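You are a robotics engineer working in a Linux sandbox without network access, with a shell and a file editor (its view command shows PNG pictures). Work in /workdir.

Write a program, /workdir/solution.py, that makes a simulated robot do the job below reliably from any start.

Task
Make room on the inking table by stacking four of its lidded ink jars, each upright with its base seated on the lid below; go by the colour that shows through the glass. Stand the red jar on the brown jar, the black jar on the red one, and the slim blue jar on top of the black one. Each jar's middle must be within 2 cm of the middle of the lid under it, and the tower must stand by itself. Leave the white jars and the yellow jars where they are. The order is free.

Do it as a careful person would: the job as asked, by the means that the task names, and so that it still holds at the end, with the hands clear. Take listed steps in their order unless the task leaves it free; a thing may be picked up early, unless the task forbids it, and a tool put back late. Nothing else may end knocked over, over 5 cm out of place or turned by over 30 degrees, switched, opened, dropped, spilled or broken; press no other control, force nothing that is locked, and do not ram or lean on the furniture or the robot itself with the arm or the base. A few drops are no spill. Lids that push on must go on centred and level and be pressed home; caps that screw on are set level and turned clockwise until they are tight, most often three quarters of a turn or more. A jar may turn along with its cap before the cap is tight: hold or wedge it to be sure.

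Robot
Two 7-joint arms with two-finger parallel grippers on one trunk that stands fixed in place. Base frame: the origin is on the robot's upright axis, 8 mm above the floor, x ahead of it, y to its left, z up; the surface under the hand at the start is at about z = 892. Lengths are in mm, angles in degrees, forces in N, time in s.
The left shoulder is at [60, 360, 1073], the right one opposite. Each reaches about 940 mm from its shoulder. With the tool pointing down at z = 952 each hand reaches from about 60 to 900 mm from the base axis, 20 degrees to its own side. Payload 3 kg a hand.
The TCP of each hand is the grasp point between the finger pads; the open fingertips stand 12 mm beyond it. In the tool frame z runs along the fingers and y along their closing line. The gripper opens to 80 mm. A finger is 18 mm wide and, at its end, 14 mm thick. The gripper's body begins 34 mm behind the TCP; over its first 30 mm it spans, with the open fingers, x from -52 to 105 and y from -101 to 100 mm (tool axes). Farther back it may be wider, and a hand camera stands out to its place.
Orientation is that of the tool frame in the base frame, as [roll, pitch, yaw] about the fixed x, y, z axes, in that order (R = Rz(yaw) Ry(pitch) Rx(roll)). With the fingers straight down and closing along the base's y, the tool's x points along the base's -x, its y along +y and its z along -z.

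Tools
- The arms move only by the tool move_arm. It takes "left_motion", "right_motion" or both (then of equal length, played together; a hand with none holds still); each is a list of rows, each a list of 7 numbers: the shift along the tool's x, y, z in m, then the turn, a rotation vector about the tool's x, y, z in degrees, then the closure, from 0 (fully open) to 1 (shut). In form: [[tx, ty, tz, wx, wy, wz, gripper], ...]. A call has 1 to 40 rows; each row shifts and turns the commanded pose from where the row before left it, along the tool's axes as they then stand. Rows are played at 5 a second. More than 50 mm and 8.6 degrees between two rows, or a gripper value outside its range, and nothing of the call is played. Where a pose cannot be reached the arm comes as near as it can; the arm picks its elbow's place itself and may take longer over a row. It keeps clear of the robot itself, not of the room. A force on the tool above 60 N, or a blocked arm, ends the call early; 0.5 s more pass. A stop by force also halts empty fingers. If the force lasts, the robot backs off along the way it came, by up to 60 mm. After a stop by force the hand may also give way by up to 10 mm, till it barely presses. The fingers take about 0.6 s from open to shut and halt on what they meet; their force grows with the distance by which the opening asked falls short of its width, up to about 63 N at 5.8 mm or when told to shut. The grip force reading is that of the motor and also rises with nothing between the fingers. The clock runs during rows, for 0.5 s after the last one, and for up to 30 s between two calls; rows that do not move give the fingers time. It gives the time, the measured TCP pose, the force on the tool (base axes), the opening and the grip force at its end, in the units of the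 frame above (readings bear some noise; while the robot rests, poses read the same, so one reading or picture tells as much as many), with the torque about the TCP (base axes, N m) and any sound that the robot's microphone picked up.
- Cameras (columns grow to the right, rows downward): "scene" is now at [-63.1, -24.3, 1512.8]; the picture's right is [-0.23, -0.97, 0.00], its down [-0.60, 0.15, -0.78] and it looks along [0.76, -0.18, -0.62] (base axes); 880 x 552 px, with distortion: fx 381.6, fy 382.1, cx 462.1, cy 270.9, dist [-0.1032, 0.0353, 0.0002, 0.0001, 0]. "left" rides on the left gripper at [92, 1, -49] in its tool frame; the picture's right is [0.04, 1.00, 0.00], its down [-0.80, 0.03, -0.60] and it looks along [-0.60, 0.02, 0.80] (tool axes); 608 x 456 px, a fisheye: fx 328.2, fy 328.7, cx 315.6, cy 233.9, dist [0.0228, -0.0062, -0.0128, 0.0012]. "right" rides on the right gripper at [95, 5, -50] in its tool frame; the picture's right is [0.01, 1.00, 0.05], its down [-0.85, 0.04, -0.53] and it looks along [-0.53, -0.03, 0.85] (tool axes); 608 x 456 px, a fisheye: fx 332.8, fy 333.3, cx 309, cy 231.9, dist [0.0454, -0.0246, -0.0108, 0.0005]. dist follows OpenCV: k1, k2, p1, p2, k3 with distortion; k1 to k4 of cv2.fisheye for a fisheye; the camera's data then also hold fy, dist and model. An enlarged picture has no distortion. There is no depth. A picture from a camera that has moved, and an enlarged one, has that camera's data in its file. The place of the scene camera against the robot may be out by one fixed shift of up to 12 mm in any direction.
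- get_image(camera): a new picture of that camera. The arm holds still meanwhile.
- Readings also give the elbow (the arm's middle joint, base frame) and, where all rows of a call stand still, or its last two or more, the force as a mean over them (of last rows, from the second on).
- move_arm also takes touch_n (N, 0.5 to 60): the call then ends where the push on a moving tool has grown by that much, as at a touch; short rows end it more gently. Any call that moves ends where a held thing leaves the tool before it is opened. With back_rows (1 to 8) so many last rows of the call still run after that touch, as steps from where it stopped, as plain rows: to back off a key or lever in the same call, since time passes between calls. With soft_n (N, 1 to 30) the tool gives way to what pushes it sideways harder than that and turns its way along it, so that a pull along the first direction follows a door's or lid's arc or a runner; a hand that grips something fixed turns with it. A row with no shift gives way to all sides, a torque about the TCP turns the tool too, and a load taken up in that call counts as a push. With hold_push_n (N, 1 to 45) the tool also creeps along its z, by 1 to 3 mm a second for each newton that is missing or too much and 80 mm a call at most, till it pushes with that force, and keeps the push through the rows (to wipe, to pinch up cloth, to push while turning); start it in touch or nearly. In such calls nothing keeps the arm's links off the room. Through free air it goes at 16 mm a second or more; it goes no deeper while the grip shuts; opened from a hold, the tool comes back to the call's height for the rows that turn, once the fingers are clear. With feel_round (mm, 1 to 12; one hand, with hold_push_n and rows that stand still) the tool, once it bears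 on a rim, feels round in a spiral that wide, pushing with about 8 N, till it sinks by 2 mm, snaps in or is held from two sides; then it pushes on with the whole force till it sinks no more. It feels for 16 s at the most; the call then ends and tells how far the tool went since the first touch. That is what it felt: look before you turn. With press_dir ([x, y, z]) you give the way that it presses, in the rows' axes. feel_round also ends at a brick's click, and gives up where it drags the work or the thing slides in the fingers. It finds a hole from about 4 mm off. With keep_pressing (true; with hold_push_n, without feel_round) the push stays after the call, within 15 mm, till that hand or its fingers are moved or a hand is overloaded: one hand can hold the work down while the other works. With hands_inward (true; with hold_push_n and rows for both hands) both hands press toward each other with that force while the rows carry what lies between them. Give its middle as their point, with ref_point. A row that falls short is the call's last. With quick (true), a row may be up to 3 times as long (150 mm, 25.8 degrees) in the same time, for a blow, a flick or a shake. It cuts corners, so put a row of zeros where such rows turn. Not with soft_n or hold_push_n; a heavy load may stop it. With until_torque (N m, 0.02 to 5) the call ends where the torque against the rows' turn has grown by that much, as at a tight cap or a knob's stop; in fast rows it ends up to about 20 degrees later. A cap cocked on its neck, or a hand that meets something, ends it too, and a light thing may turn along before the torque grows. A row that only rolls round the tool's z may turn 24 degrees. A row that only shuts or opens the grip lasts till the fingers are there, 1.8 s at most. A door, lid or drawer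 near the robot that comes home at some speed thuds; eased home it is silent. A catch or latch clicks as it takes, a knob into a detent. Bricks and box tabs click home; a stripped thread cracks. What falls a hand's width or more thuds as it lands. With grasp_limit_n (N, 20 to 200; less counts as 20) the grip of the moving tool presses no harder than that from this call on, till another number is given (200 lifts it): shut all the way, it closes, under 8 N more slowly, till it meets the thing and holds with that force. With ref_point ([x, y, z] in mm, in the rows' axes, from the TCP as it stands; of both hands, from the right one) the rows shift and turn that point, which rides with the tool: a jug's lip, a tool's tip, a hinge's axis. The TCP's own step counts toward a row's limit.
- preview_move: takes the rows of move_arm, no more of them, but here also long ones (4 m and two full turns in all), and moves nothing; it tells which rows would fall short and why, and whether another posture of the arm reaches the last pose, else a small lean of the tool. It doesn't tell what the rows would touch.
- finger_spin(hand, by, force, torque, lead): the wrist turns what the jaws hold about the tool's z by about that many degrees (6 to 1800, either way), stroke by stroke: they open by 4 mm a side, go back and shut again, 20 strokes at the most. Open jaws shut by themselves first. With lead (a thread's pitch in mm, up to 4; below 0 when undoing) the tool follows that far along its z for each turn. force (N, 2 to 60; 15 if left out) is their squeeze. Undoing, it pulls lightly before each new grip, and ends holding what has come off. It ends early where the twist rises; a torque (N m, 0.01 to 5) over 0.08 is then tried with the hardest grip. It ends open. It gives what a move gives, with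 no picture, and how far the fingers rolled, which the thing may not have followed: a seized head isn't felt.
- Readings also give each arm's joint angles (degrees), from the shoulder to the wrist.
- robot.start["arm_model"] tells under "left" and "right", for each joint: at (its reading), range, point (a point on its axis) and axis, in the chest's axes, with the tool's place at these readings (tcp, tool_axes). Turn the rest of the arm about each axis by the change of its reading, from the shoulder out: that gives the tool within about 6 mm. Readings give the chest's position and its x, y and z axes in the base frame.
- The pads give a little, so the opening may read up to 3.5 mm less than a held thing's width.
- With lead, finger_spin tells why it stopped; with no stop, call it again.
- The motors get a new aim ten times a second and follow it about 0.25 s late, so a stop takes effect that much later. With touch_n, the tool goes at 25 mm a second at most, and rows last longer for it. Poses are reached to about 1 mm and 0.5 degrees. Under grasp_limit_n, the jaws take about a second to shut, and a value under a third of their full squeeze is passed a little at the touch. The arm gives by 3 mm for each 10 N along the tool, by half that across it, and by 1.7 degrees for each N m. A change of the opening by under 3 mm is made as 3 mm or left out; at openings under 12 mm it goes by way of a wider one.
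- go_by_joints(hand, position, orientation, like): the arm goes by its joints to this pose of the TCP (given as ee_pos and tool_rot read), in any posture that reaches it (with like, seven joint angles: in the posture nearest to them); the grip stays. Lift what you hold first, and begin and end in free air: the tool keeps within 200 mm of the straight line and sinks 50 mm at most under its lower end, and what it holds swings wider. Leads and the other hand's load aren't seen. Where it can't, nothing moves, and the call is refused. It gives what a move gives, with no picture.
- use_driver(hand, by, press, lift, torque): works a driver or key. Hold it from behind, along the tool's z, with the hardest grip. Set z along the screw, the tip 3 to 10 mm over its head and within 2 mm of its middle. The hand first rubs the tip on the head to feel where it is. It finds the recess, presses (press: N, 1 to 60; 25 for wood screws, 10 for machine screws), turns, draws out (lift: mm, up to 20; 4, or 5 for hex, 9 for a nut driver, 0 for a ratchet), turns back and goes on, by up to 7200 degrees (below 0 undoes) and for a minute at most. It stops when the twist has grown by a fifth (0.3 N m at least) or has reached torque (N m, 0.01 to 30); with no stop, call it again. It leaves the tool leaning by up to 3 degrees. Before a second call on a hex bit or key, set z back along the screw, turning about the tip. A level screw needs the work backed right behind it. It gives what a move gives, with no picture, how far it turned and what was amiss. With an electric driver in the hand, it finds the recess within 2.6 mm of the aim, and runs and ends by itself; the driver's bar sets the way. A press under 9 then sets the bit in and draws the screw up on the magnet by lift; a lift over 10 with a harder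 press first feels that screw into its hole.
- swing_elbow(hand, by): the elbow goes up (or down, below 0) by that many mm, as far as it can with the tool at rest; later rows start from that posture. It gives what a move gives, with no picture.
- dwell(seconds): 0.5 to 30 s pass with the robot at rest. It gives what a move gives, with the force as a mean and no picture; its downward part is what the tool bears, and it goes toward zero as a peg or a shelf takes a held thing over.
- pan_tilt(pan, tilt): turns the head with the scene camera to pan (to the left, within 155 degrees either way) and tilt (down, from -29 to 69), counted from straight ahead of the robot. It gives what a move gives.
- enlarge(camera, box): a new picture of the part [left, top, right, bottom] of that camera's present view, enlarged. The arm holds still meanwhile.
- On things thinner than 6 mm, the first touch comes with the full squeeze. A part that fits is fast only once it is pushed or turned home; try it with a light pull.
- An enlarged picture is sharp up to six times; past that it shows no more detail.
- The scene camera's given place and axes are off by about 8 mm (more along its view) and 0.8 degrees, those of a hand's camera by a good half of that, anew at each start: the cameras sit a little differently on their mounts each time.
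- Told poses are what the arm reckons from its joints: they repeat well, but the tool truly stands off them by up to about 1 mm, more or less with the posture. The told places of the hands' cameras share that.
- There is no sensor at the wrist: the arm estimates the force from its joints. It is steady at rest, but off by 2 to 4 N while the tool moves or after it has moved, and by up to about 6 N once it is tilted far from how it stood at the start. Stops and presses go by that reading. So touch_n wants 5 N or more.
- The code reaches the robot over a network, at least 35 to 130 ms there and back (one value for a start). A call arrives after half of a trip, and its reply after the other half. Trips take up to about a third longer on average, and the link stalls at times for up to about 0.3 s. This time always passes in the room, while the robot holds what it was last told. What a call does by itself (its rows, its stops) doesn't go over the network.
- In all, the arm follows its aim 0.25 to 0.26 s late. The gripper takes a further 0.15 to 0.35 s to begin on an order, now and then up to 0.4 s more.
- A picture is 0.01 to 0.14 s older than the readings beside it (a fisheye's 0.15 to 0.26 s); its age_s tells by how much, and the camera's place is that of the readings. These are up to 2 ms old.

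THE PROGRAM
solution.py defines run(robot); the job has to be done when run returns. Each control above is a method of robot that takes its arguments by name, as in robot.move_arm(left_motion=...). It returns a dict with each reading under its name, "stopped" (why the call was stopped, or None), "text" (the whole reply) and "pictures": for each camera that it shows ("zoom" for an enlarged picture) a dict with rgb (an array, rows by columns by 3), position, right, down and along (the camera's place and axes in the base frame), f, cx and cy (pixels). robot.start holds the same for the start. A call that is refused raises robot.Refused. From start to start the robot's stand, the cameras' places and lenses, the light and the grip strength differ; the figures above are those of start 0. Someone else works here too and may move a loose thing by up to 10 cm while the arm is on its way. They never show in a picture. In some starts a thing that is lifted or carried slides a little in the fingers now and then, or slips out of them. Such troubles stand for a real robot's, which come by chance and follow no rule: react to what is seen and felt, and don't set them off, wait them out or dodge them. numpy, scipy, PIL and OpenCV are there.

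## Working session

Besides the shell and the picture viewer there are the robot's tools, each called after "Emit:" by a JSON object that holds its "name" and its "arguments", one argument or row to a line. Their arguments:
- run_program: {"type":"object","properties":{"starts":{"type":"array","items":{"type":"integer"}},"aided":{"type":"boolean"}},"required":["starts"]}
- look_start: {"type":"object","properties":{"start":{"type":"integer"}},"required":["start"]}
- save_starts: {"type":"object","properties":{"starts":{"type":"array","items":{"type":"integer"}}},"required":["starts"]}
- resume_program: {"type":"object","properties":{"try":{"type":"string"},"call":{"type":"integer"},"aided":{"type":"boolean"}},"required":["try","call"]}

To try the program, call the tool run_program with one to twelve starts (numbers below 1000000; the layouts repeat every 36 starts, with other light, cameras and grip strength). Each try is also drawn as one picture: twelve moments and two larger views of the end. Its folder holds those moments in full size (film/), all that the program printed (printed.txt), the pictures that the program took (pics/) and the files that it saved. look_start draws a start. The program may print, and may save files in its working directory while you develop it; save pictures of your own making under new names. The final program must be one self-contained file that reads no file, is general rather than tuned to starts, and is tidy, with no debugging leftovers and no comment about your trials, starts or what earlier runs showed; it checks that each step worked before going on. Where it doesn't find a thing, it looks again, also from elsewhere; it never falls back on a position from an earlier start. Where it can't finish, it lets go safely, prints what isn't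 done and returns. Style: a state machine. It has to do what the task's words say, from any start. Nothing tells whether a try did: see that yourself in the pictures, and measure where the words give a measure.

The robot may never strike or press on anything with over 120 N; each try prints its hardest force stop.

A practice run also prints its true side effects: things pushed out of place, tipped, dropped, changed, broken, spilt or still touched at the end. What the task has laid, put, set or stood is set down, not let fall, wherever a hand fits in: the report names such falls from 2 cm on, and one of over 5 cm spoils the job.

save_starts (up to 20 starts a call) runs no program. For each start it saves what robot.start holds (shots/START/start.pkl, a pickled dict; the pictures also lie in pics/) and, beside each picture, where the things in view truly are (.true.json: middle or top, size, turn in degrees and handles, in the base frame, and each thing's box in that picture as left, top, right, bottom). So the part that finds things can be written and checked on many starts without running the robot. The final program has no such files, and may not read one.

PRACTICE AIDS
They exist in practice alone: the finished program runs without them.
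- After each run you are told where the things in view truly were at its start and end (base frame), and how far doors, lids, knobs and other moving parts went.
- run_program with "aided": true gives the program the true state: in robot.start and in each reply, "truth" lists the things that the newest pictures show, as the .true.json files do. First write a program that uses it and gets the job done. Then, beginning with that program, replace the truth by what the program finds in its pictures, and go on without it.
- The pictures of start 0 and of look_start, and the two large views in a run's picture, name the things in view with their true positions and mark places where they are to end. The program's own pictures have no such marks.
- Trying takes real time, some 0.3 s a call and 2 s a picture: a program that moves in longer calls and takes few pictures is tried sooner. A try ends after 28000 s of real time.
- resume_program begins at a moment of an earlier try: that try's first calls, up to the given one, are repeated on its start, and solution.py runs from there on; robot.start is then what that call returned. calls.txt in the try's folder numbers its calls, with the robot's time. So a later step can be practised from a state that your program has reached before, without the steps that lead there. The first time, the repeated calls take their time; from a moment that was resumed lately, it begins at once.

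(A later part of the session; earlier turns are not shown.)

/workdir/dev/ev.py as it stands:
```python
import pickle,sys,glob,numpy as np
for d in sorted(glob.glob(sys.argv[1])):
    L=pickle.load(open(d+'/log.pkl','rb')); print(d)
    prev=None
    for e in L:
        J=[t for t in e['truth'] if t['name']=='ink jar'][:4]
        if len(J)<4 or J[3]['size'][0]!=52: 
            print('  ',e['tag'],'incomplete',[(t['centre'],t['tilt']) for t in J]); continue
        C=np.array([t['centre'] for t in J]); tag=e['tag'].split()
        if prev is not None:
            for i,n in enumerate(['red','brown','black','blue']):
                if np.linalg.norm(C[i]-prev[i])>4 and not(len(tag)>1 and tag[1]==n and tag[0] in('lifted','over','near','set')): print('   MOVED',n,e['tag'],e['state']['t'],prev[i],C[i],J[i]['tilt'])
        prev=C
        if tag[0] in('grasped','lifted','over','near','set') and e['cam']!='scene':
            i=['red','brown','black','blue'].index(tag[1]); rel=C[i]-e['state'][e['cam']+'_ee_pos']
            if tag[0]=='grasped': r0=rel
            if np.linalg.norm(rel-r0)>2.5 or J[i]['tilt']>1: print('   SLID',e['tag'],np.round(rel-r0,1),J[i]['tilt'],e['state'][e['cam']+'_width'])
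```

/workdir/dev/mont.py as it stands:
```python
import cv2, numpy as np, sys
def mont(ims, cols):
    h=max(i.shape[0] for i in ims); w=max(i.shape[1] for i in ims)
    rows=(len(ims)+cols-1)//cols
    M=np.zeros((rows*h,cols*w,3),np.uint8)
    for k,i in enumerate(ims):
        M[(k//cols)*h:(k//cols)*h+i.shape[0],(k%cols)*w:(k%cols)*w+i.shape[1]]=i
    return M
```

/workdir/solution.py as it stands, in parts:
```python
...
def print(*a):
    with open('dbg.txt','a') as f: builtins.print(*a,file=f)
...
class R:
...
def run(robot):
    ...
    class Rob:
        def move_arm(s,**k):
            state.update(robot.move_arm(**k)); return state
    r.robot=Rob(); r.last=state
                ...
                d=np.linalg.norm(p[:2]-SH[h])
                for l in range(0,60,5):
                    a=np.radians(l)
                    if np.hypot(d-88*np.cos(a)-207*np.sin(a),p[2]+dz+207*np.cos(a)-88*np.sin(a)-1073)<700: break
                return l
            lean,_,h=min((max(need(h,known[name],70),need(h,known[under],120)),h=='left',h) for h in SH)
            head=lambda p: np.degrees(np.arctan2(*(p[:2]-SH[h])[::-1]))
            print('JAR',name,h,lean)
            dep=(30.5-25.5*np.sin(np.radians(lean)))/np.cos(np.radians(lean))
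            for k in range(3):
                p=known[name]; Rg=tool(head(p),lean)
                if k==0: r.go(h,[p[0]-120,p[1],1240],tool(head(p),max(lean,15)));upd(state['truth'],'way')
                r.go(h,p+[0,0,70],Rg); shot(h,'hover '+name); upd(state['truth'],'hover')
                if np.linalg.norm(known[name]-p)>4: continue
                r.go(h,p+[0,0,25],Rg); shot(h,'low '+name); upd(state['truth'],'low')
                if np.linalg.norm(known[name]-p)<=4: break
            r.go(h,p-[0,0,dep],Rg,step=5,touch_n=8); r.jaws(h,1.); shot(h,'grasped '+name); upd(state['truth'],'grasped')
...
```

Emit:
{"name": "run_program", "arguments": {
  "starts": [10,12,15,16,17,19,6,4],
  "aided": true
}}

```text
start 10: the program ran to its end; ended at 111 s after 107 calls; force stops 0; side effects: none; picture: runs/005_start10/film.png
truly, at the start (base frame, mm): ink jar middle [616.0, 22.0, 923.0], turned 16.0 degrees; ink jar middle [638.0, -142.0, 923.0], turned -19.0 degrees; ink jar middle [777.0, -35.0, 925.0], turned 1.0 degrees; ink jar middle [755.0, 92.0, 930.0], turned 11.0 degrees; lid middle [589.0, 146.0, 1087.0], turned -77.0 degrees; vegetable oil bottle middle [589.0, 146.0, 993.0], turned -77.0 degrees; lid middle [594.0, -291.0, 959.0], turned 10.0 degrees; lid middle [661.0, -335.0, 954.0], turned -24.0 degrees; ink jar middle [594.0, -291.0, 928.0], turned 10.0 degrees; water spray bottle trigger middle [857.0, -333.0, 1074.0], turned to -0.0 degrees (shut 0.0, open 20.0); lid middle [755.0, 92.0, 964.0], turned 11.0 degrees; ink jar middle [661.0, -335.0, 925.0], turned -24.0 degrees; lid middle [616.0, 22.0, 949.0], turned 16.0 degrees; lid middle [638.0, -142.0, 949.0], turned -19.0 degrees; lid middle [764.0, 514.0,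 1101.0], turned -27.0 degrees; lid middle [597.0, -522.0, 939.0], turned 23.0 degrees
truly, at the end (base frame, mm): ink jar middle [639.0, -142.0, 984.0], turned 2.0 degrees; ink jar middle [638.0, -142.0, 923.0], turned -19.0 degrees; ink jar middle [639.0, -142.0, 1048.0], turned -2.0 degrees; ink jar middle [634.0, -139.0, 1120.0], turned -9.0 degrees; lid middle [634.0, -139.0, 1153.0], turned -9.0 degrees; lid middle [589.0, 146.0, 1087.0], turned -77.0 degrees; lid middle [594.0, -291.0, 959.0], turned 10.0 degrees; lid middle [639.0, -142.0, 1077.0], turned -2.0 degrees; lid middle [764.0, 514.0, 1101.0], turned -27.0 degrees; lid middle [597.0, -522.0, 939.0], turned 23.0 degrees
truly, parts that move: water spray bottle trigger turns from 0 (shut) to 20 (open) degrees: -0 at the start, -0 to -0 on the way, -0 at the end

start 12: the program ran to its end; ended at 106 s after 107 calls; force stops 0; side effects: none; picture: runs/005_start12/film.png
truly, at the start (base frame, mm): ink jar middle [684.0, -81.0, 921.0], turned -19.0 degrees; ink jar middle [695.0, -233.0, 921.0], turned -15.0 degrees; ink jar middle [837.0, -154.0, 923.0], turned 4.0 degrees; ink jar middle [799.0, -8.0, 928.0], turned -13.0 degrees; lid middle [647.0, -394.0, 957.0], turned 8.0 degrees; ink jar middle [647.0, -394.0, 926.0], turned 8.0 degrees; lid middle [714.0, -440.0, 952.0], turned -26.0 degrees; lid middle [695.0, -233.0, 947.0], turned -15.0 degrees; ink jar middle [714.0, -440.0, 923.0], turned -26.0 degrees; soda ash bottle middle [750.0, 155.0, 1027.0], turned 95.0 degrees; lid middle [684.0, -81.0, 947.0], turned -19.0 degrees; lid middle [643.0, -624.0, 937.0], turned 21.0 degrees; ink jar middle [643.0, -624.0, 916.0], turned 21.0 degrees; lid middle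 [799.0, -8.0, 962.0], turned -13.0 degrees
truly, at the end (base frame, mm): ink jar middle [695.0, -233.0, 982.0], turned -33.0 degrees; ink jar middle [695.0, -233.0, 921.0], turned -15.0 degrees; ink jar middle [695.0, -231.0, 1046.0], turned 0.0 degrees; ink jar middle [695.0, -229.0, 1118.0], turned -27.0 degrees; lid middle [695.0, -229.0, 1151.0], turned -27.0 degrees; lid middle [695.0, -231.0, 1075.0], turned 0.0 degrees; lid middle [647.0, -394.0, 957.0], turned 8.0 degrees
truly, parts that move: water spray bottle trigger turns from 0 (shut) to 20 (open) degrees: -0 at the start, -0 to -0 on the way, -0 at the end

start 15: the program ran to its end; ended at 105 s after 107 calls; force stops 0; side effects: none; picture: runs/005_start15/film.png
truly, at the start (base frame, mm): ink jar middle [615.0, -7.0, 932.0], turned 13.0 degrees; ink jar middle [620.0, -150.0, 932.0], turned -3.0 degrees; ink jar middle [781.0, -73.0, 934.0], turned -19.0 degrees; ink jar middle [736.0, 82.0, 939.0], turned -2.0 degrees; lid middle [571.0, -316.0, 968.0], turned 7.0 degrees; ink jar middle [571.0, -316.0, 937.0], turned 7.0 degrees; lid middle [736.0, 82.0, 973.0], turned -2.0 degrees; lid middle [615.0, -7.0, 958.0], turned 13.0 degrees; lid middle [637.0, -363.0, 963.0], turned -27.0 degrees; lid middle [620.0, -150.0, 958.0], turned -3.0 degrees; alcohol can middle [790.0, 275.0, 998.0], turned -159.0 degrees; ink jar middle [637.0, -363.0, 934.0], turned -27.0 degrees; lid middle [801.0, 483.0, 1132.0], turned -11.0 degrees; lid middle [563.0, -547.0, 948.0], turned 20.0 degrees; water spray bottle trigger middle [830.0, -338.0, 1083.0], turned to -0.0 degrees (shut 0.0, open 20.0); ink jar middle [563.0, -547.0, 927.0], turned 20.0 degrees
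truly, at the end (base frame, mm): ink jar middle [620.0, -150.0, 993.0], turned 2.0 degrees; ink jar middle [620.0, -150.0, 932.0], turned -3.0 degrees; ink jar middle [619.0, -149.0, 1057.0], turned -20.0 degrees; ink jar middle [619.0, -148.0, 1129.0], turned -14.0 degrees; lid middle [619.0, -148.0, 1162.0], turned -14.0 degrees; lid middle [571.0, -316.0, 968.0], turned 7.0 degrees; lid middle [619.0, -149.0, 1086.0], turned -20.0 degrees; lid middle [637.0, -363.0, 963.0], turned -27.0 degrees; lid middle [563.0, -547.0, 948.0], turned 20.0 degrees; ink jar middle [571.0, -316.0, 937.0], turned 7.0 degrees; lid middle [620.0, -150.0, 1019.0], turned 2.0 degrees; lid middle [801.0, 483.0, 1132.0], turned -11.0 degrees
truly, parts that move: water spray bottle trigger turns from 0 (shut) to 20 (open) degrees: -0 at the start, -0 to -0 on the way, -0 at the end

start 16: the program ran to its end; ended at 115 s after 107 calls; force stops 0; side effects: none; picture: runs/005_start16/film.png
truly, at the start (base frame, mm): ink jar middle [652.0, 47.0, 936.0], turned -7.0 degrees; ink jar middle [672.0, -111.0, 936.0], turned -10.0 degrees; ink jar middle [829.0, -12.0, 938.0], turned 13.0 degrees; ink jar middle [778.0, 125.0, 943.0], turned 8.0 degrees; lid middle [654.0, -278.0, 972.0], turned 15.0 degrees; lid middle [672.0, -111.0, 962.0], turned -10.0 degrees; ink jar middle [654.0, -278.0, 941.0], turned 15.0 degrees; lid middle [726.0, -315.0, 967.0], turned -19.0 degrees; soft ground bottle middle [542.0, 212.0, 977.0], turned 18.0 degrees; ink jar middle [726.0, -315.0, 938.0], turned -19.0 degrees; lid middle [652.0, 47.0, 962.0], turned -7.0 degrees; lid middle [829.0, -12.0, 967.0], turned 13.0 degrees; lid middle [778.0, 125.0, 977.0], turned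 8.0 degrees; lid middle [678.0, -507.0, 952.0], turned 28.0 degrees; water spray bottle trigger middle [947.0, -338.0, 1087.0], turned to -0.0 degrees (shut 0.0, open 20.0); ink jar middle [678.0, -507.0, 931.0], turned 28.0 degrees
truly, at the end (base frame, mm): ink jar middle [672.0, -111.0, 997.0], turned -20.0 degrees; ink jar middle [672.0, -111.0, 936.0], turned -10.0 degrees; ink jar middle [672.0, -111.0, 1061.0], turned 8.0 degrees; ink jar middle [671.0, -111.0, 1133.0], turned -12.0 degrees; lid middle [671.0, -111.0, 1166.0], turned -12.0 degrees; soft ground bottle middle [542.0, 212.0, 977.0], turned 18.0 degrees; lid middle [765.0, 535.0, 1119.0], turned -29.0 degrees; lid middle [654.0, -278.0, 972.0], turned 15.0 degrees
truly, parts that move: water spray bottle trigger turns from 0 (shut) to 20 (open) degrees: -0 at the start, -0 to -0 on the way, -0 at the end

start 17: the program ran to its end; ended at 109 s after 107 calls; force stops 0; side effects: none; picture: runs/005_start17/film.png
truly, at the start (base frame, mm): ink jar middle [619.0, -37.0, 929.0], turned -15.0 degrees; ink jar middle [630.0, -191.0, 929.0], turned -1.0 degrees; ink jar middle [782.0, -113.0, 932.0], turned -4.0 degrees; ink jar middle [736.0, 39.0, 937.0], turned 5.0 degrees; lid middle [579.0, -350.0, 965.0], turned 8.0 degrees; ink jar middle [579.0, -350.0, 934.0], turned 8.0 degrees; lid middle [646.0, -396.0, 960.0], turned -26.0 degrees; lid middle [630.0, -191.0, 955.0], turned -1.0 degrees; lid middle [782.0, 462.0, 1132.0], turned 53.0 degrees; ink jar middle [646.0, -396.0, 932.0], turned -26.0 degrees; lid middle [736.0, 39.0, 970.0], turned 5.0 degrees; drawing ink bottle middle [782.0, 462.0, 1019.0], turned 53.0 degrees; lid middle [619.0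, -37.0, 955.0], turned -15.0 degrees; foil roll middle [803.0, -316.0, 960.0], turned 13.0 degrees; lid middle [575.0, -581.0, 945.0], turned 21.0 degrees; water spray bottle trigger middle [875.0, -346.0, 1081.0], turned to -0.0 degrees (shut 0.0, open 20.0)
truly, at the end (base frame, mm): ink jar middle [631.0, -191.0, 991.0], turned -29.0 degrees; ink jar middle [630.0, -191.0, 929.0], turned -1.0 degrees; ink jar middle [631.0, -191.0, 1055.0], turned -3.0 degrees; ink jar middle [632.0, -191.0, 1126.0], turned -9.0 degrees; lid middle [632.0, -191.0, 1160.0], turned -9.0 degrees; lid middle [631.0, -191.0, 1083.0], turned -3.0 degrees; lid middle [579.0, -350.0, 965.0], turned 8.0 degrees; lid middle [782.0, 462.0, 1132.0], turned 53.0 degrees; lid middle [631.0, -191.0, 1017.0], turned -29.0 degrees; lid middle [646.0, -396.0, 960.0], turned -26.0 degrees; ink jar middle [579.0, -350.0, 934.0], turned 8.0 degrees; lid middle [575.0, -581.0, 945.0], turned 21.0 degrees
truly, parts that move: water spray bottle trigger turns from 0 (shut) to 20 (open) degrees: -0 at the start, -0 to -0 on the way, -0 at the end

start 19: the program ran to its end; ended at 114 s after 107 calls; force stops 0; side effects: none; picture: runs/005_start19/film.png
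truly, at the start (base frame, mm): ink jar middle [649.0, 85.0, 928.0], turned 13.0 degrees; ink jar middle [676.0, -77.0, 928.0], turned -6.0 degrees; ink jar middle [811.0, 39.0, 930.0], turned -13.0 degrees; ink jar middle [766.0, 168.0, 935.0], turned 12.0 degrees; lid middle [649.0, 85.0, 954.0], turned 13.0 degrees; lid middle [676.0, -77.0, 954.0], turned -6.0 degrees; lid middle [655.0, -244.0, 964.0], turned 18.0 degrees; lid middle [766.0, 168.0, 969.0], turned 12.0 degrees; ink jar middle [655.0, -244.0, 933.0], turned 18.0 degrees; lid middle [728.0, -279.0, 959.0], turned -17.0 degrees; ink jar middle [728.0, -279.0, 930.0], turned -17.0 degrees; lid middle [719.0, 585.0, 1124.0], turned -40.0 degrees; lid middle [811.0, 39.0, 959.0], turned -13.0 degrees
truly, at the end (base frame, mm): ink jar middle [676.0, -77.0, 989.0], turned 1.0 degrees; ink jar middle [676.0, -77.0, 928.0], turned -6.0 degrees; ink jar middle [676.0, -77.0, 1053.0], turned -25.0 degrees; ink jar middle [676.0, -78.0, 1125.0], turned -8.0 degrees; lid middle [719.0, 585.0, 1124.0], turned -40.0 degrees
truly, parts that move: water spray bottle trigger turns from 0 (shut) to 20 (open) degrees: -0 at the start, -0 to -0 on the way, -0 at the end

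start 6: the program ran to its end; ended at 116 s after 107 calls; force stops 0; side effects: none; picture: runs/005_start6/film.png
truly, at the start (base frame, mm): ink jar middle [668.0, 91.0, 937.0], turned 23.0 degrees; ink jar middle [695.0, -60.0, 937.0], turned 3.0 degrees; ink jar middle [830.0, 51.0, 939.0], turned 3.0 degrees; ink jar middle [778.0, 164.0, 944.0], turned 20.0 degrees; lid middle [681.0, -236.0, 973.0], turned 18.0 degrees; lid middle [695.0, -60.0, 963.0], turned 3.0 degrees; ink jar middle [681.0, -236.0, 942.0], turned 18.0 degrees; lid middle [755.0, -270.0, 968.0], turned -16.0 degrees; lid middle [668.0, 91.0, 963.0], turned 23.0 degrees; ink jar middle [755.0, -270.0, 939.0], turned -16.0 degrees; lid middle [778.0, 164.0, 978.0], turned 20.0 degrees; lid middle [742.0, 588.0, 1131.0], turned -28.0 degrees; lid middle [830.0, 51.0, 968.0], turned 3.0 degrees; lid middle [717.0, -464.0, 953.0], turned 31.0 degrees; drawing ink bottle middle [742.0, 588.0, 1022.0], turned -28.0 degrees; water spray bottle trigger middle [1000.0, -242.0, 1088.0], turned to -0.0 degrees (shut 0.0, open 20.0)
truly, at the end (base frame, mm): ink jar middle [696.0, -60.0, 998.0], turned 12.0 degrees; ink jar middle [695.0, -60.0, 937.0], turned 3.0 degrees; ink jar middle [695.0, -61.0, 1062.0], turned -9.0 degrees; ink jar middle [695.0, -62.0, 1134.0], turned 2.0 degrees; lid middle [742.0, 588.0, 1131.0], turned -28.0 degrees
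truly, parts that move: water spray bottle trigger turns from 0 (shut) to 20 (open) degrees: -0 at the start, -0 to -0 on the way, -0 at the end

start 4: the program ran to its end; ended at 113 s after 107 calls; force stops 0; side effects: none; picture: runs/005_start4/film.png
truly, at the start (base frame, mm): ink jar middle [610.0, -32.0, 931.0], turned -2.0 degrees; ink jar middle [615.0, -188.0, 931.0], turned -3.0 degrees; ink jar middle [784.0, -106.0, 933.0], turned -1.0 degrees; ink jar middle [724.0, 53.0, 938.0], turned -5.0 degrees; lid middle [576.0, -351.0, 967.0], turned 10.0 degrees; lid middle [643.0, -395.0, 962.0], turned -24.0 degrees; ink jar middle [576.0, -351.0, 936.0], turned 10.0 degrees; lid middle [610.0, -32.0, 957.0], turned -2.0 degrees; lid middle [615.0, -188.0, 957.0], turned -3.0 degrees; ink jar middle [643.0, -395.0, 933.0], turned -24.0 degrees; lid middle [724.0, 53.0, 972.0], turned -5.0 degrees; water spray bottle trigger middle [877.0, -441.0, 1082.0], turned to -0.0 degrees (shut 0.0, open 20.0); lid middle [578.0, -581.0, 947.0], turned 23.0 degrees; water spray bottle middle [867.0, -412.0, 1014.0], turned 108.0 degrees; ink jar middle [578.0, -581.0, 926.0], turned 23.0 degrees; beige rag middle [729.0, -517.0, 910.0], its own corners [[696.0, -620.0, 902.0], [792.0, -618.0, 903.0], [769.0, -463.0, 908.0], [628.0, -437.0, 904.0]], 73% lying open
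truly, at the end (base frame, mm): ink jar middle [616.0, -188.0, 992.0], turned -15.0 degrees; ink jar middle [615.0, -188.0, 931.0], turned -3.0 degrees; ink jar middle [615.0, -189.0, 1056.0], turned -3.0 degrees; ink jar middle [615.0, -188.0, 1128.0], turned -20.0 degrees; lid middle [615.0, -188.0, 1161.0], turned -20.0 degrees; lid middle [615.0, -189.0, 1085.0], turned -3.0 degrees; lid middle [576.0, -351.0, 967.0], turned 10.0 degrees; lid middle [757.0, 455.0, 1143.0], turned -56.0 degrees; lid middle [616.0, -188.0, 1018.0], turned -15.0 degrees; lid middle [643.0, -395.0, 962.0], turned -24.0 degrees; ink jar middle [576.0, -351.0, 936.0], turned 10.0 degrees
truly, parts that move: water spray bottle trigger turns from 0 (shut) to 20 (open) degrees: -0 at the start, -0 to -0 on the way, -0 at the end
```

```bash
cd /workdir && cp solution.py dev/collect.py && python3 dev/ev.py 'runs/005*'; grep -A6 -B1 SWING runs/005_start10/dbg.txt | tail -16 | cut -c1-220
```

```text
runs/005_start10
runs/005_start12
runs/005_start15
runs/005_start16
   SLID lifted black [ 0.7  0.2 -1.6] 2 57.1
   SLID over black [ 0.4  0.6 -1.2] 2 57.1
   SLID near black [ 1.1  0.7 -0.9] 2 57.1
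   SLID set black [ 1.   0.7 -1. ] 2 57.1
runs/005_start17
   SLID over red [ 0.   0.  -3.6] 0 57.3
   SLID near red [-0.1  0.1 -3.9] 0 57.3
   SLID set red [-0.3  0.6 -3.3] 0 57.3
runs/005_start19
runs/005_start4
runs/005_start6
t 107.5 aim None at [399.5, 399.1, 1318.8] [179.7, 18.3, 138.4] F [0.0, -2.0, -1.2] [0.12, -0.03, 0.08] w 79.9 0.2 q [-35.3, -43.8, 11.0, 123.3, 24.5, 92.3, -65.8] None []
SWING 345.1]
chest position: [-0.1, -0.2, 1073.0]
chest axes: [[1.0, 0.0, 0.0], [0.0, 1.0, 0.0], [0.0, 0.0, 1.0]]
head pan, tilt: [0.0, 32.9]
hardest press of base, trunk or arm so far: 66 N
stops so far: 1
t 108.6 aim None at [398.5, 398.6, 1319.6] [179.6, 18.0, 138.1] F [0.8, 0.1, -1.7] [-0.03, 0.1, -0.07] w 79.9 0.1 q [-35.3, -43.7, 11.1, 123.0, 24.3, 92.6, -65.9] None []
t 108.6 aim None at [399.6, -399.2, 1320.4] [-180.0, 17.9, -138.1] F [-1.5, -0.2, -1.4] [-0.14, -0.21, 0.04] w 79.9 0.0 q [-54.5, -46.8, 20.6, 121.4, 33.1, 99.0, -75.0] None []
SWING osition: [-0.2, -0.4, 1073.0]
chest axes: [[1.0, 0.0, 0.0001], [0.0, 1.0, 0.0001], [-0.0001, -0.0001, 1.0]]
head pan, tilt: [0.0, 32.9]
hardest press of base, trunk or arm so far: 66 N
stops so far: 1
t 110.0 aim None at [399.5, -399.4, 1320.3] [-180.0, 17.9, -138.1] F [-0.3, -2.0, -1.4] [0.06, -0.14, 0.3] w 79.9 0.0 q [-27.9, -42.5, 7.0, 122.9, 20.8, 91.2, -62.4] None []
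  TRUTH end 110.0 [([639.0, -142.0, 984.0], 0), ([638.0, -142.0, 923.0], 0), ([639.0, -142.0, 1048.0], 0), ([634.0, -139.0, 1120.0], 0)]
```

```bash
cd /workdir; ls dev; for d in runs/005*; do echo $d $(grep -h "hardest" $d/dbg.txt | tail -1); done; grep -n -B5 -A4 "stopped" runs/005_start10/dbg.txt | cut -c1-420 | head -14; python3 - <<'E'
import pickle
L=pickle.load(open('runs/005_start10/log.pkl','rb'))
for e in L:
    k=[(a,b) for a,b in e['state'].items() if 'hardest' in a or 'stops so' in a]
    if k: print(e['tag'],e['state']['t'],k); print([a for a in e['state']]); break
E
```

```text
collect.py
ev.py
head.py
m0.png
m1.png
m2.png
mont.py
runs/005_start10 hardest press of base, trunk or arm so far: 66 N
runs/005_start12
runs/005_start15
runs/005_start16
runs/005_start17
runs/005_start19
runs/005_start4
runs/005_start6
37-t 28.3 aim [ 586.    22.  1025.5] at [586.2, 22.2, 1024.4] [179.9, 0.3, -145.5] F [0.5, -1.1, -1.3] [0.07, 0.01, 0.15] w 58.1 27.0 q [-4.8, 27.4, 47.9, 98.2, -22.2, 64.1, 15.2] None []
38-t 29.9 aim [ 638.  -142.  1040.5] at [637.6, -142.3, 1040.9] [179.9, -0.2, -159.3] F [0.1, 0.8, -3.6] [-0.16, 0.03, 0.08] w 58.1 26.5 q [-18.9, 17.9, 43.5, 105.1, -13.7, 62.6, 9.0] None []
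39-  TRUTH over 29.9 [([637.0, -143.0, 1039.0], 1), ([638.0, -142.0, 923.0], 0), ([777.0, -35.0, 925.0], 0), ([755.0, 92.0, 930.0], 0)]
40-t 31.2 aim [ 638.  -142.  1000.5] at [638.1, -141.5, 1000.9] [179.9, -0.2, -159.3] F [-0.3, -0.9, -2.5] [-0.11, -0.11, 0.22] w 58.1 26.6 q [-19.4, 21.5, 44.1, 107.5, -17.4, 58.1, 11.4] None []
41-  TRUTH near 31.2 [([638.0, -142.0, 999.0], 1), ([638.0, -142.0, 923.0], 0), ([777.0, -35.0, 925.0], 0), ([755.0, 92.0, 930.0], 0)]
42:t 33.8 aim [ 638.  -142.   979.5] at [638.8, -141.4, 986.3] [-179.8, 0.3, -159.3] F [-0.9, 0.4, -0.4] [-0.13, -0.13, 0.07] w 58.1 26.8 q [-18.8, 22.4, 43.3, 108.6, -18.6, 55.8, 12.1] stopped in row 10 (right hand): the force on the tool changed by as much as was asked; the commanded pose now lies on the row's line, as far along as the tool got []
43-  TRUTH set 33.8 [([638.0, -142.0, 984.0], 0), ([638.0, -142.0, 923.0], 0), ([777.0, -35.0, 925.0], 0), ([755.0, 92.0, 930.0], 0)]
44-t 35.7 aim None at [638.8, -141.4, 986.3] [-179.8, 0.3, -159.3] F [-1.1, 0.4, -0.3] [-0.11, -0.14, 0.07] w 79.9 0.1 q [-18.8, 22.4, 43.3, 108.6, -18.6, 55.8, 12.1] None []
45-t 37.1 aim [ 638.  -142.  1065.5] at [637.6, -142.0, 1066.1] [180.0, 0.0, -159.3] F [-0.8, -0.3, -2.2] [-0.23, -0.02, 0.09] w 79.9 0.1 q [-20.1, 16.6, 45.1, 103.1, -12.9, 65.5, 8.4] None []
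46-  TRUTH released 37.1 [([638.0, -142.0, 984.0], 0), ([638.0, -142.0, 923.0], 0), ([777.0, -35.0, 925.0], 0), ([755.0, 92.0, 930.0], 0)]
--
62-t 55.3 aim [ 747.          -35.         1093.61445587] at [747.4, -34.8, 1093.9] [179.9, 5.1, -155.7] F [0.2, -0.6, -4.1] [0.07, 0.12, 0.05] w 59.2 26.6 q [3.9, 44.1, 37.8, 58.6, -26.4, 79.6, 11.5] None []
63-t 56.7 aim [ 638.         -142.         1108.61445587] at [638.3, -142.3, 1107.9] [179.9, 4.8, -159.2] F [2.5, 0.2, -3.4] [-0.2, 0.22, 0.06] w 59.2 26.4 q [-23.3, 11.4, 47.2, 103.9, -9.4, 63.7, 6.1] None []
64-  TRUTH over 56.7 [([638.0, -142.0, 984.0], 0), ([638.0, -142.0, 923.0], 0), ([639.0, -142.0, 1102.0], 0), ([755.0, 92.0, 930.0], 0)]
grasped blue 81.2 [('hardest press of base, trunk or arm so far', '66 N'), ('stops so far', 1)]
['stopped', 't', 'left_ee_pos', 'left_tool_rot', 'left_wrist_force', 'left_wrist_torque', 'left_width', 'left_finger_force', 'left_joint angles', 'left_elbow', 'right_ee_pos', 'right_tool_rot', 'right_wrist_force', 'right_wrist_torque', 'right_width', 'right_finger_force', 'right_joint angles', 'right_elbow', 'chest position', 'chest axes', 'head pan, tilt', 'arm_model', "left joints allow a turn about the tool's z of", "right joints allow a turn about the tool's z of", 'left hand out of reach, approached as far as the arm can', 'right hand out of reach, approached as far as the arm can', 'left_mean force', 'right_mean force', 'stopped in row 10 (right hand)', 'stopped in row 11 (right hand)', 'the left forearm leant on something, up to 67 N', 'hardest press of base, trunk or arm so far', 'stops so far', 'stopped in row 10 (left hand)', 'the left forearm leant on something, up to 6 N']
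```

```bash
cd /workdir && grep -n -A12 "JAR blue" runs/005_start10/dbg.txt | grep -v TRUTH | cut -c1-260; for d in runs/00[45]*; do echo $d $(grep -h -A1 "TRUTH lifted" $d/dbg.txt | grep -o " w [0-9.]* [0-9.]*" | tr '\n' ' '); done; ls runs/005_start10/film; python3 -c "
import sys,pickle; sys.path.insert(0,'dev')
from mont import *
L=pickle.load(open('runs/005_start10/log.pkl','rb'))
print([ (e['tag'],[(k,v) for k,v in e['state'].items() if 'reach' in k]) for e in L[:8:2]])
ims=[e['pic']['rgb'][:,:,::-1] for e in L if e['tag']=='lifted blue' and e['cam']=='scene']+[L[9]['pic']['rgb'][:,:,::-1]]
cv2.imwrite('dev/m0.png',cv2.resize(mont(ims,2),None,fx=.8,fy=.8,interpolation=cv2.INTER_AREA))"
```

```text
75:JAR blue left 15
76-t 72.8 aim [ 635.   92. 1240.] at [635.3, 93.5, 1240.2] [180.0, 15.0, 158.7] F [-1.5, -1.3, -2.8] [0.04, -0.17, 0.12] w 79.9 0.0 q [-6.8, 4.7, 33.5, 93.0, -4.2, 68.1, 6.1] None []
78-t 75.4 aim [ 755.   92. 1040.] at [755.3, 92.4, 1039.9] [179.9, 15.0, 159.2] F [0.0, 0.2, -0.8] [-0.05, -0.03, 0.03] w 79.9 0.1 q [-2.2, 32.1, 29.3, 86.4, -19.7, 51.1, 11.0] None []
80-t 76.5 aim [755.  92. 995.] at [754.6, 91.8, 995.1] [-180.0, 14.9, 158.7] F [-1.6, 0.9, -0.2] [-0.13, -0.24, 0.05] w 79.9 0.0 q [-1.6, 34.6, 27.9, 89.0, -21.2, 46.1, 11.6] None []
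82-t 79.2 aim [755.         92.        945.2567809] at [760.0, 90.4, 968.4] [-179.9, 16.1, 159.0] F [0.6, 0.7, -0.8] [-0.18, 0.0, 0.0] w 79.9 0.1 q [-0.6, 36.7, 26.4, 89.8, -22.3, 42.0, 12.7] stopped in row 10 (left hand): the arm was blocked (forearm on somet
83-t 81.2 aim None at [760.1, 90.2, 969.1] [-180.0, 16.3, 158.9] F [1.1, 1.3, -1.0] [-0.3, 0.05, -0.05] w 42.8 26.9 q [-0.5, 36.7, 26.3, 89.8, -22.5, 41.8, 12.8] None []
85-t 82.3 aim [ 755.   92. 1040.] at [754.3, 91.9, 1039.8] [179.9, 15.0, 158.9] F [-1.0, 1.6, -2.4] [-0.24, -0.15, 0.01] w 42.8 26.0 q [-1.4, 31.6, 28.2, 86.8, -18.8, 50.7, 10.3] None []
87-t 83.9 aim [ 725.          92.        1174.2567809] at [724.8, 91.7, 1173.8] [179.9, 15.0, 158.9] F [0.7, 0.4, -3.7] [-0.12, -0.06, -0.03] w 42.8 25.9 q [-1.9, 22.4, 30.3, 80.5, -13.4, 65.2, 7.9] None []
runs/004_start1
runs/004_start5
runs/004_start7
runs/004_start8
runs/005_start10 w 58.1 27.0 w 59.2 26.6 w 42.8 25.9
runs/005_start12 w 57.5 30.6 w 58.3 31.0 w 50.8 30.8
runs/005_start15 w 58.1 28.1 w 58.7 27.6 w 51.3 27.2
runs/005_start16 w 57.8 36.1 w 57.1 34.6 w 51.2 36.1
runs/005_start17 w 57.3 48.7 w 58.4 47.1 w 51.2 49.4
runs/005_start19 w 58.9 44.7 w 58.6 45.5 w 51.4 44.9
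runs/005_start4 w 59.1 35.5 w 58.8 35.4 w 51.3 35.2
runs/005_start6 w 57.6 21.4 w 59.4 21.2 w 51.1 21.2
00_0s.png
01_11s.png
02_26s.png
03_34s.png
04_42s.png
05_53s.png
06_66s.png
07_75s.png
08_82s.png
09_98s.png
10_109s.png
11_111s.png
[('a0', []), ('a1', []), ('a2', []), ('a3', [])]grep: runs/004_start1/dbg.txt: No such file or directory
grep: runs/004_start5/dbg.txt: No such file or directory
grep: runs/004_start7/dbg.txt: No such file or directory
grep: runs/004_start8/dbg.txt: No such file or directory
```

View /workdir/dev/m0.png

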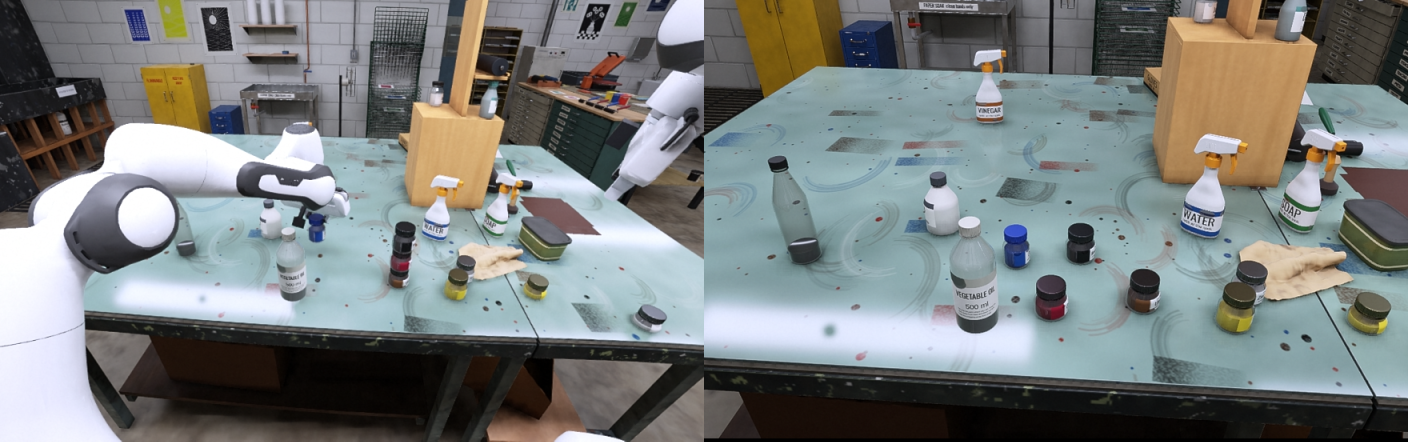

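```bash
cd /workdir && python3 - <<'E'
s=open('dev/collect.py').read()
s=s.replace("dep=(30.5-25.5*np.sin(np.radians(lean)))/np.cos(np.radians(lean))","dep=8")
s=s.replace("up+55","up+45")
s=s.replace("state.update(robot.move_arm(**k)); return state","z=robot.move_arm(**k); state.update(z); [print('NOTE',a,b) for a,b in z.items() if not a.startswith(('left_','right_','left joints','right joints','chest','head','t','pictures','stopped'))]; return state")
open('solution.py','w').write(s); open('dev/collect.py','w').write(s)
E
```

```text
(no output)
```

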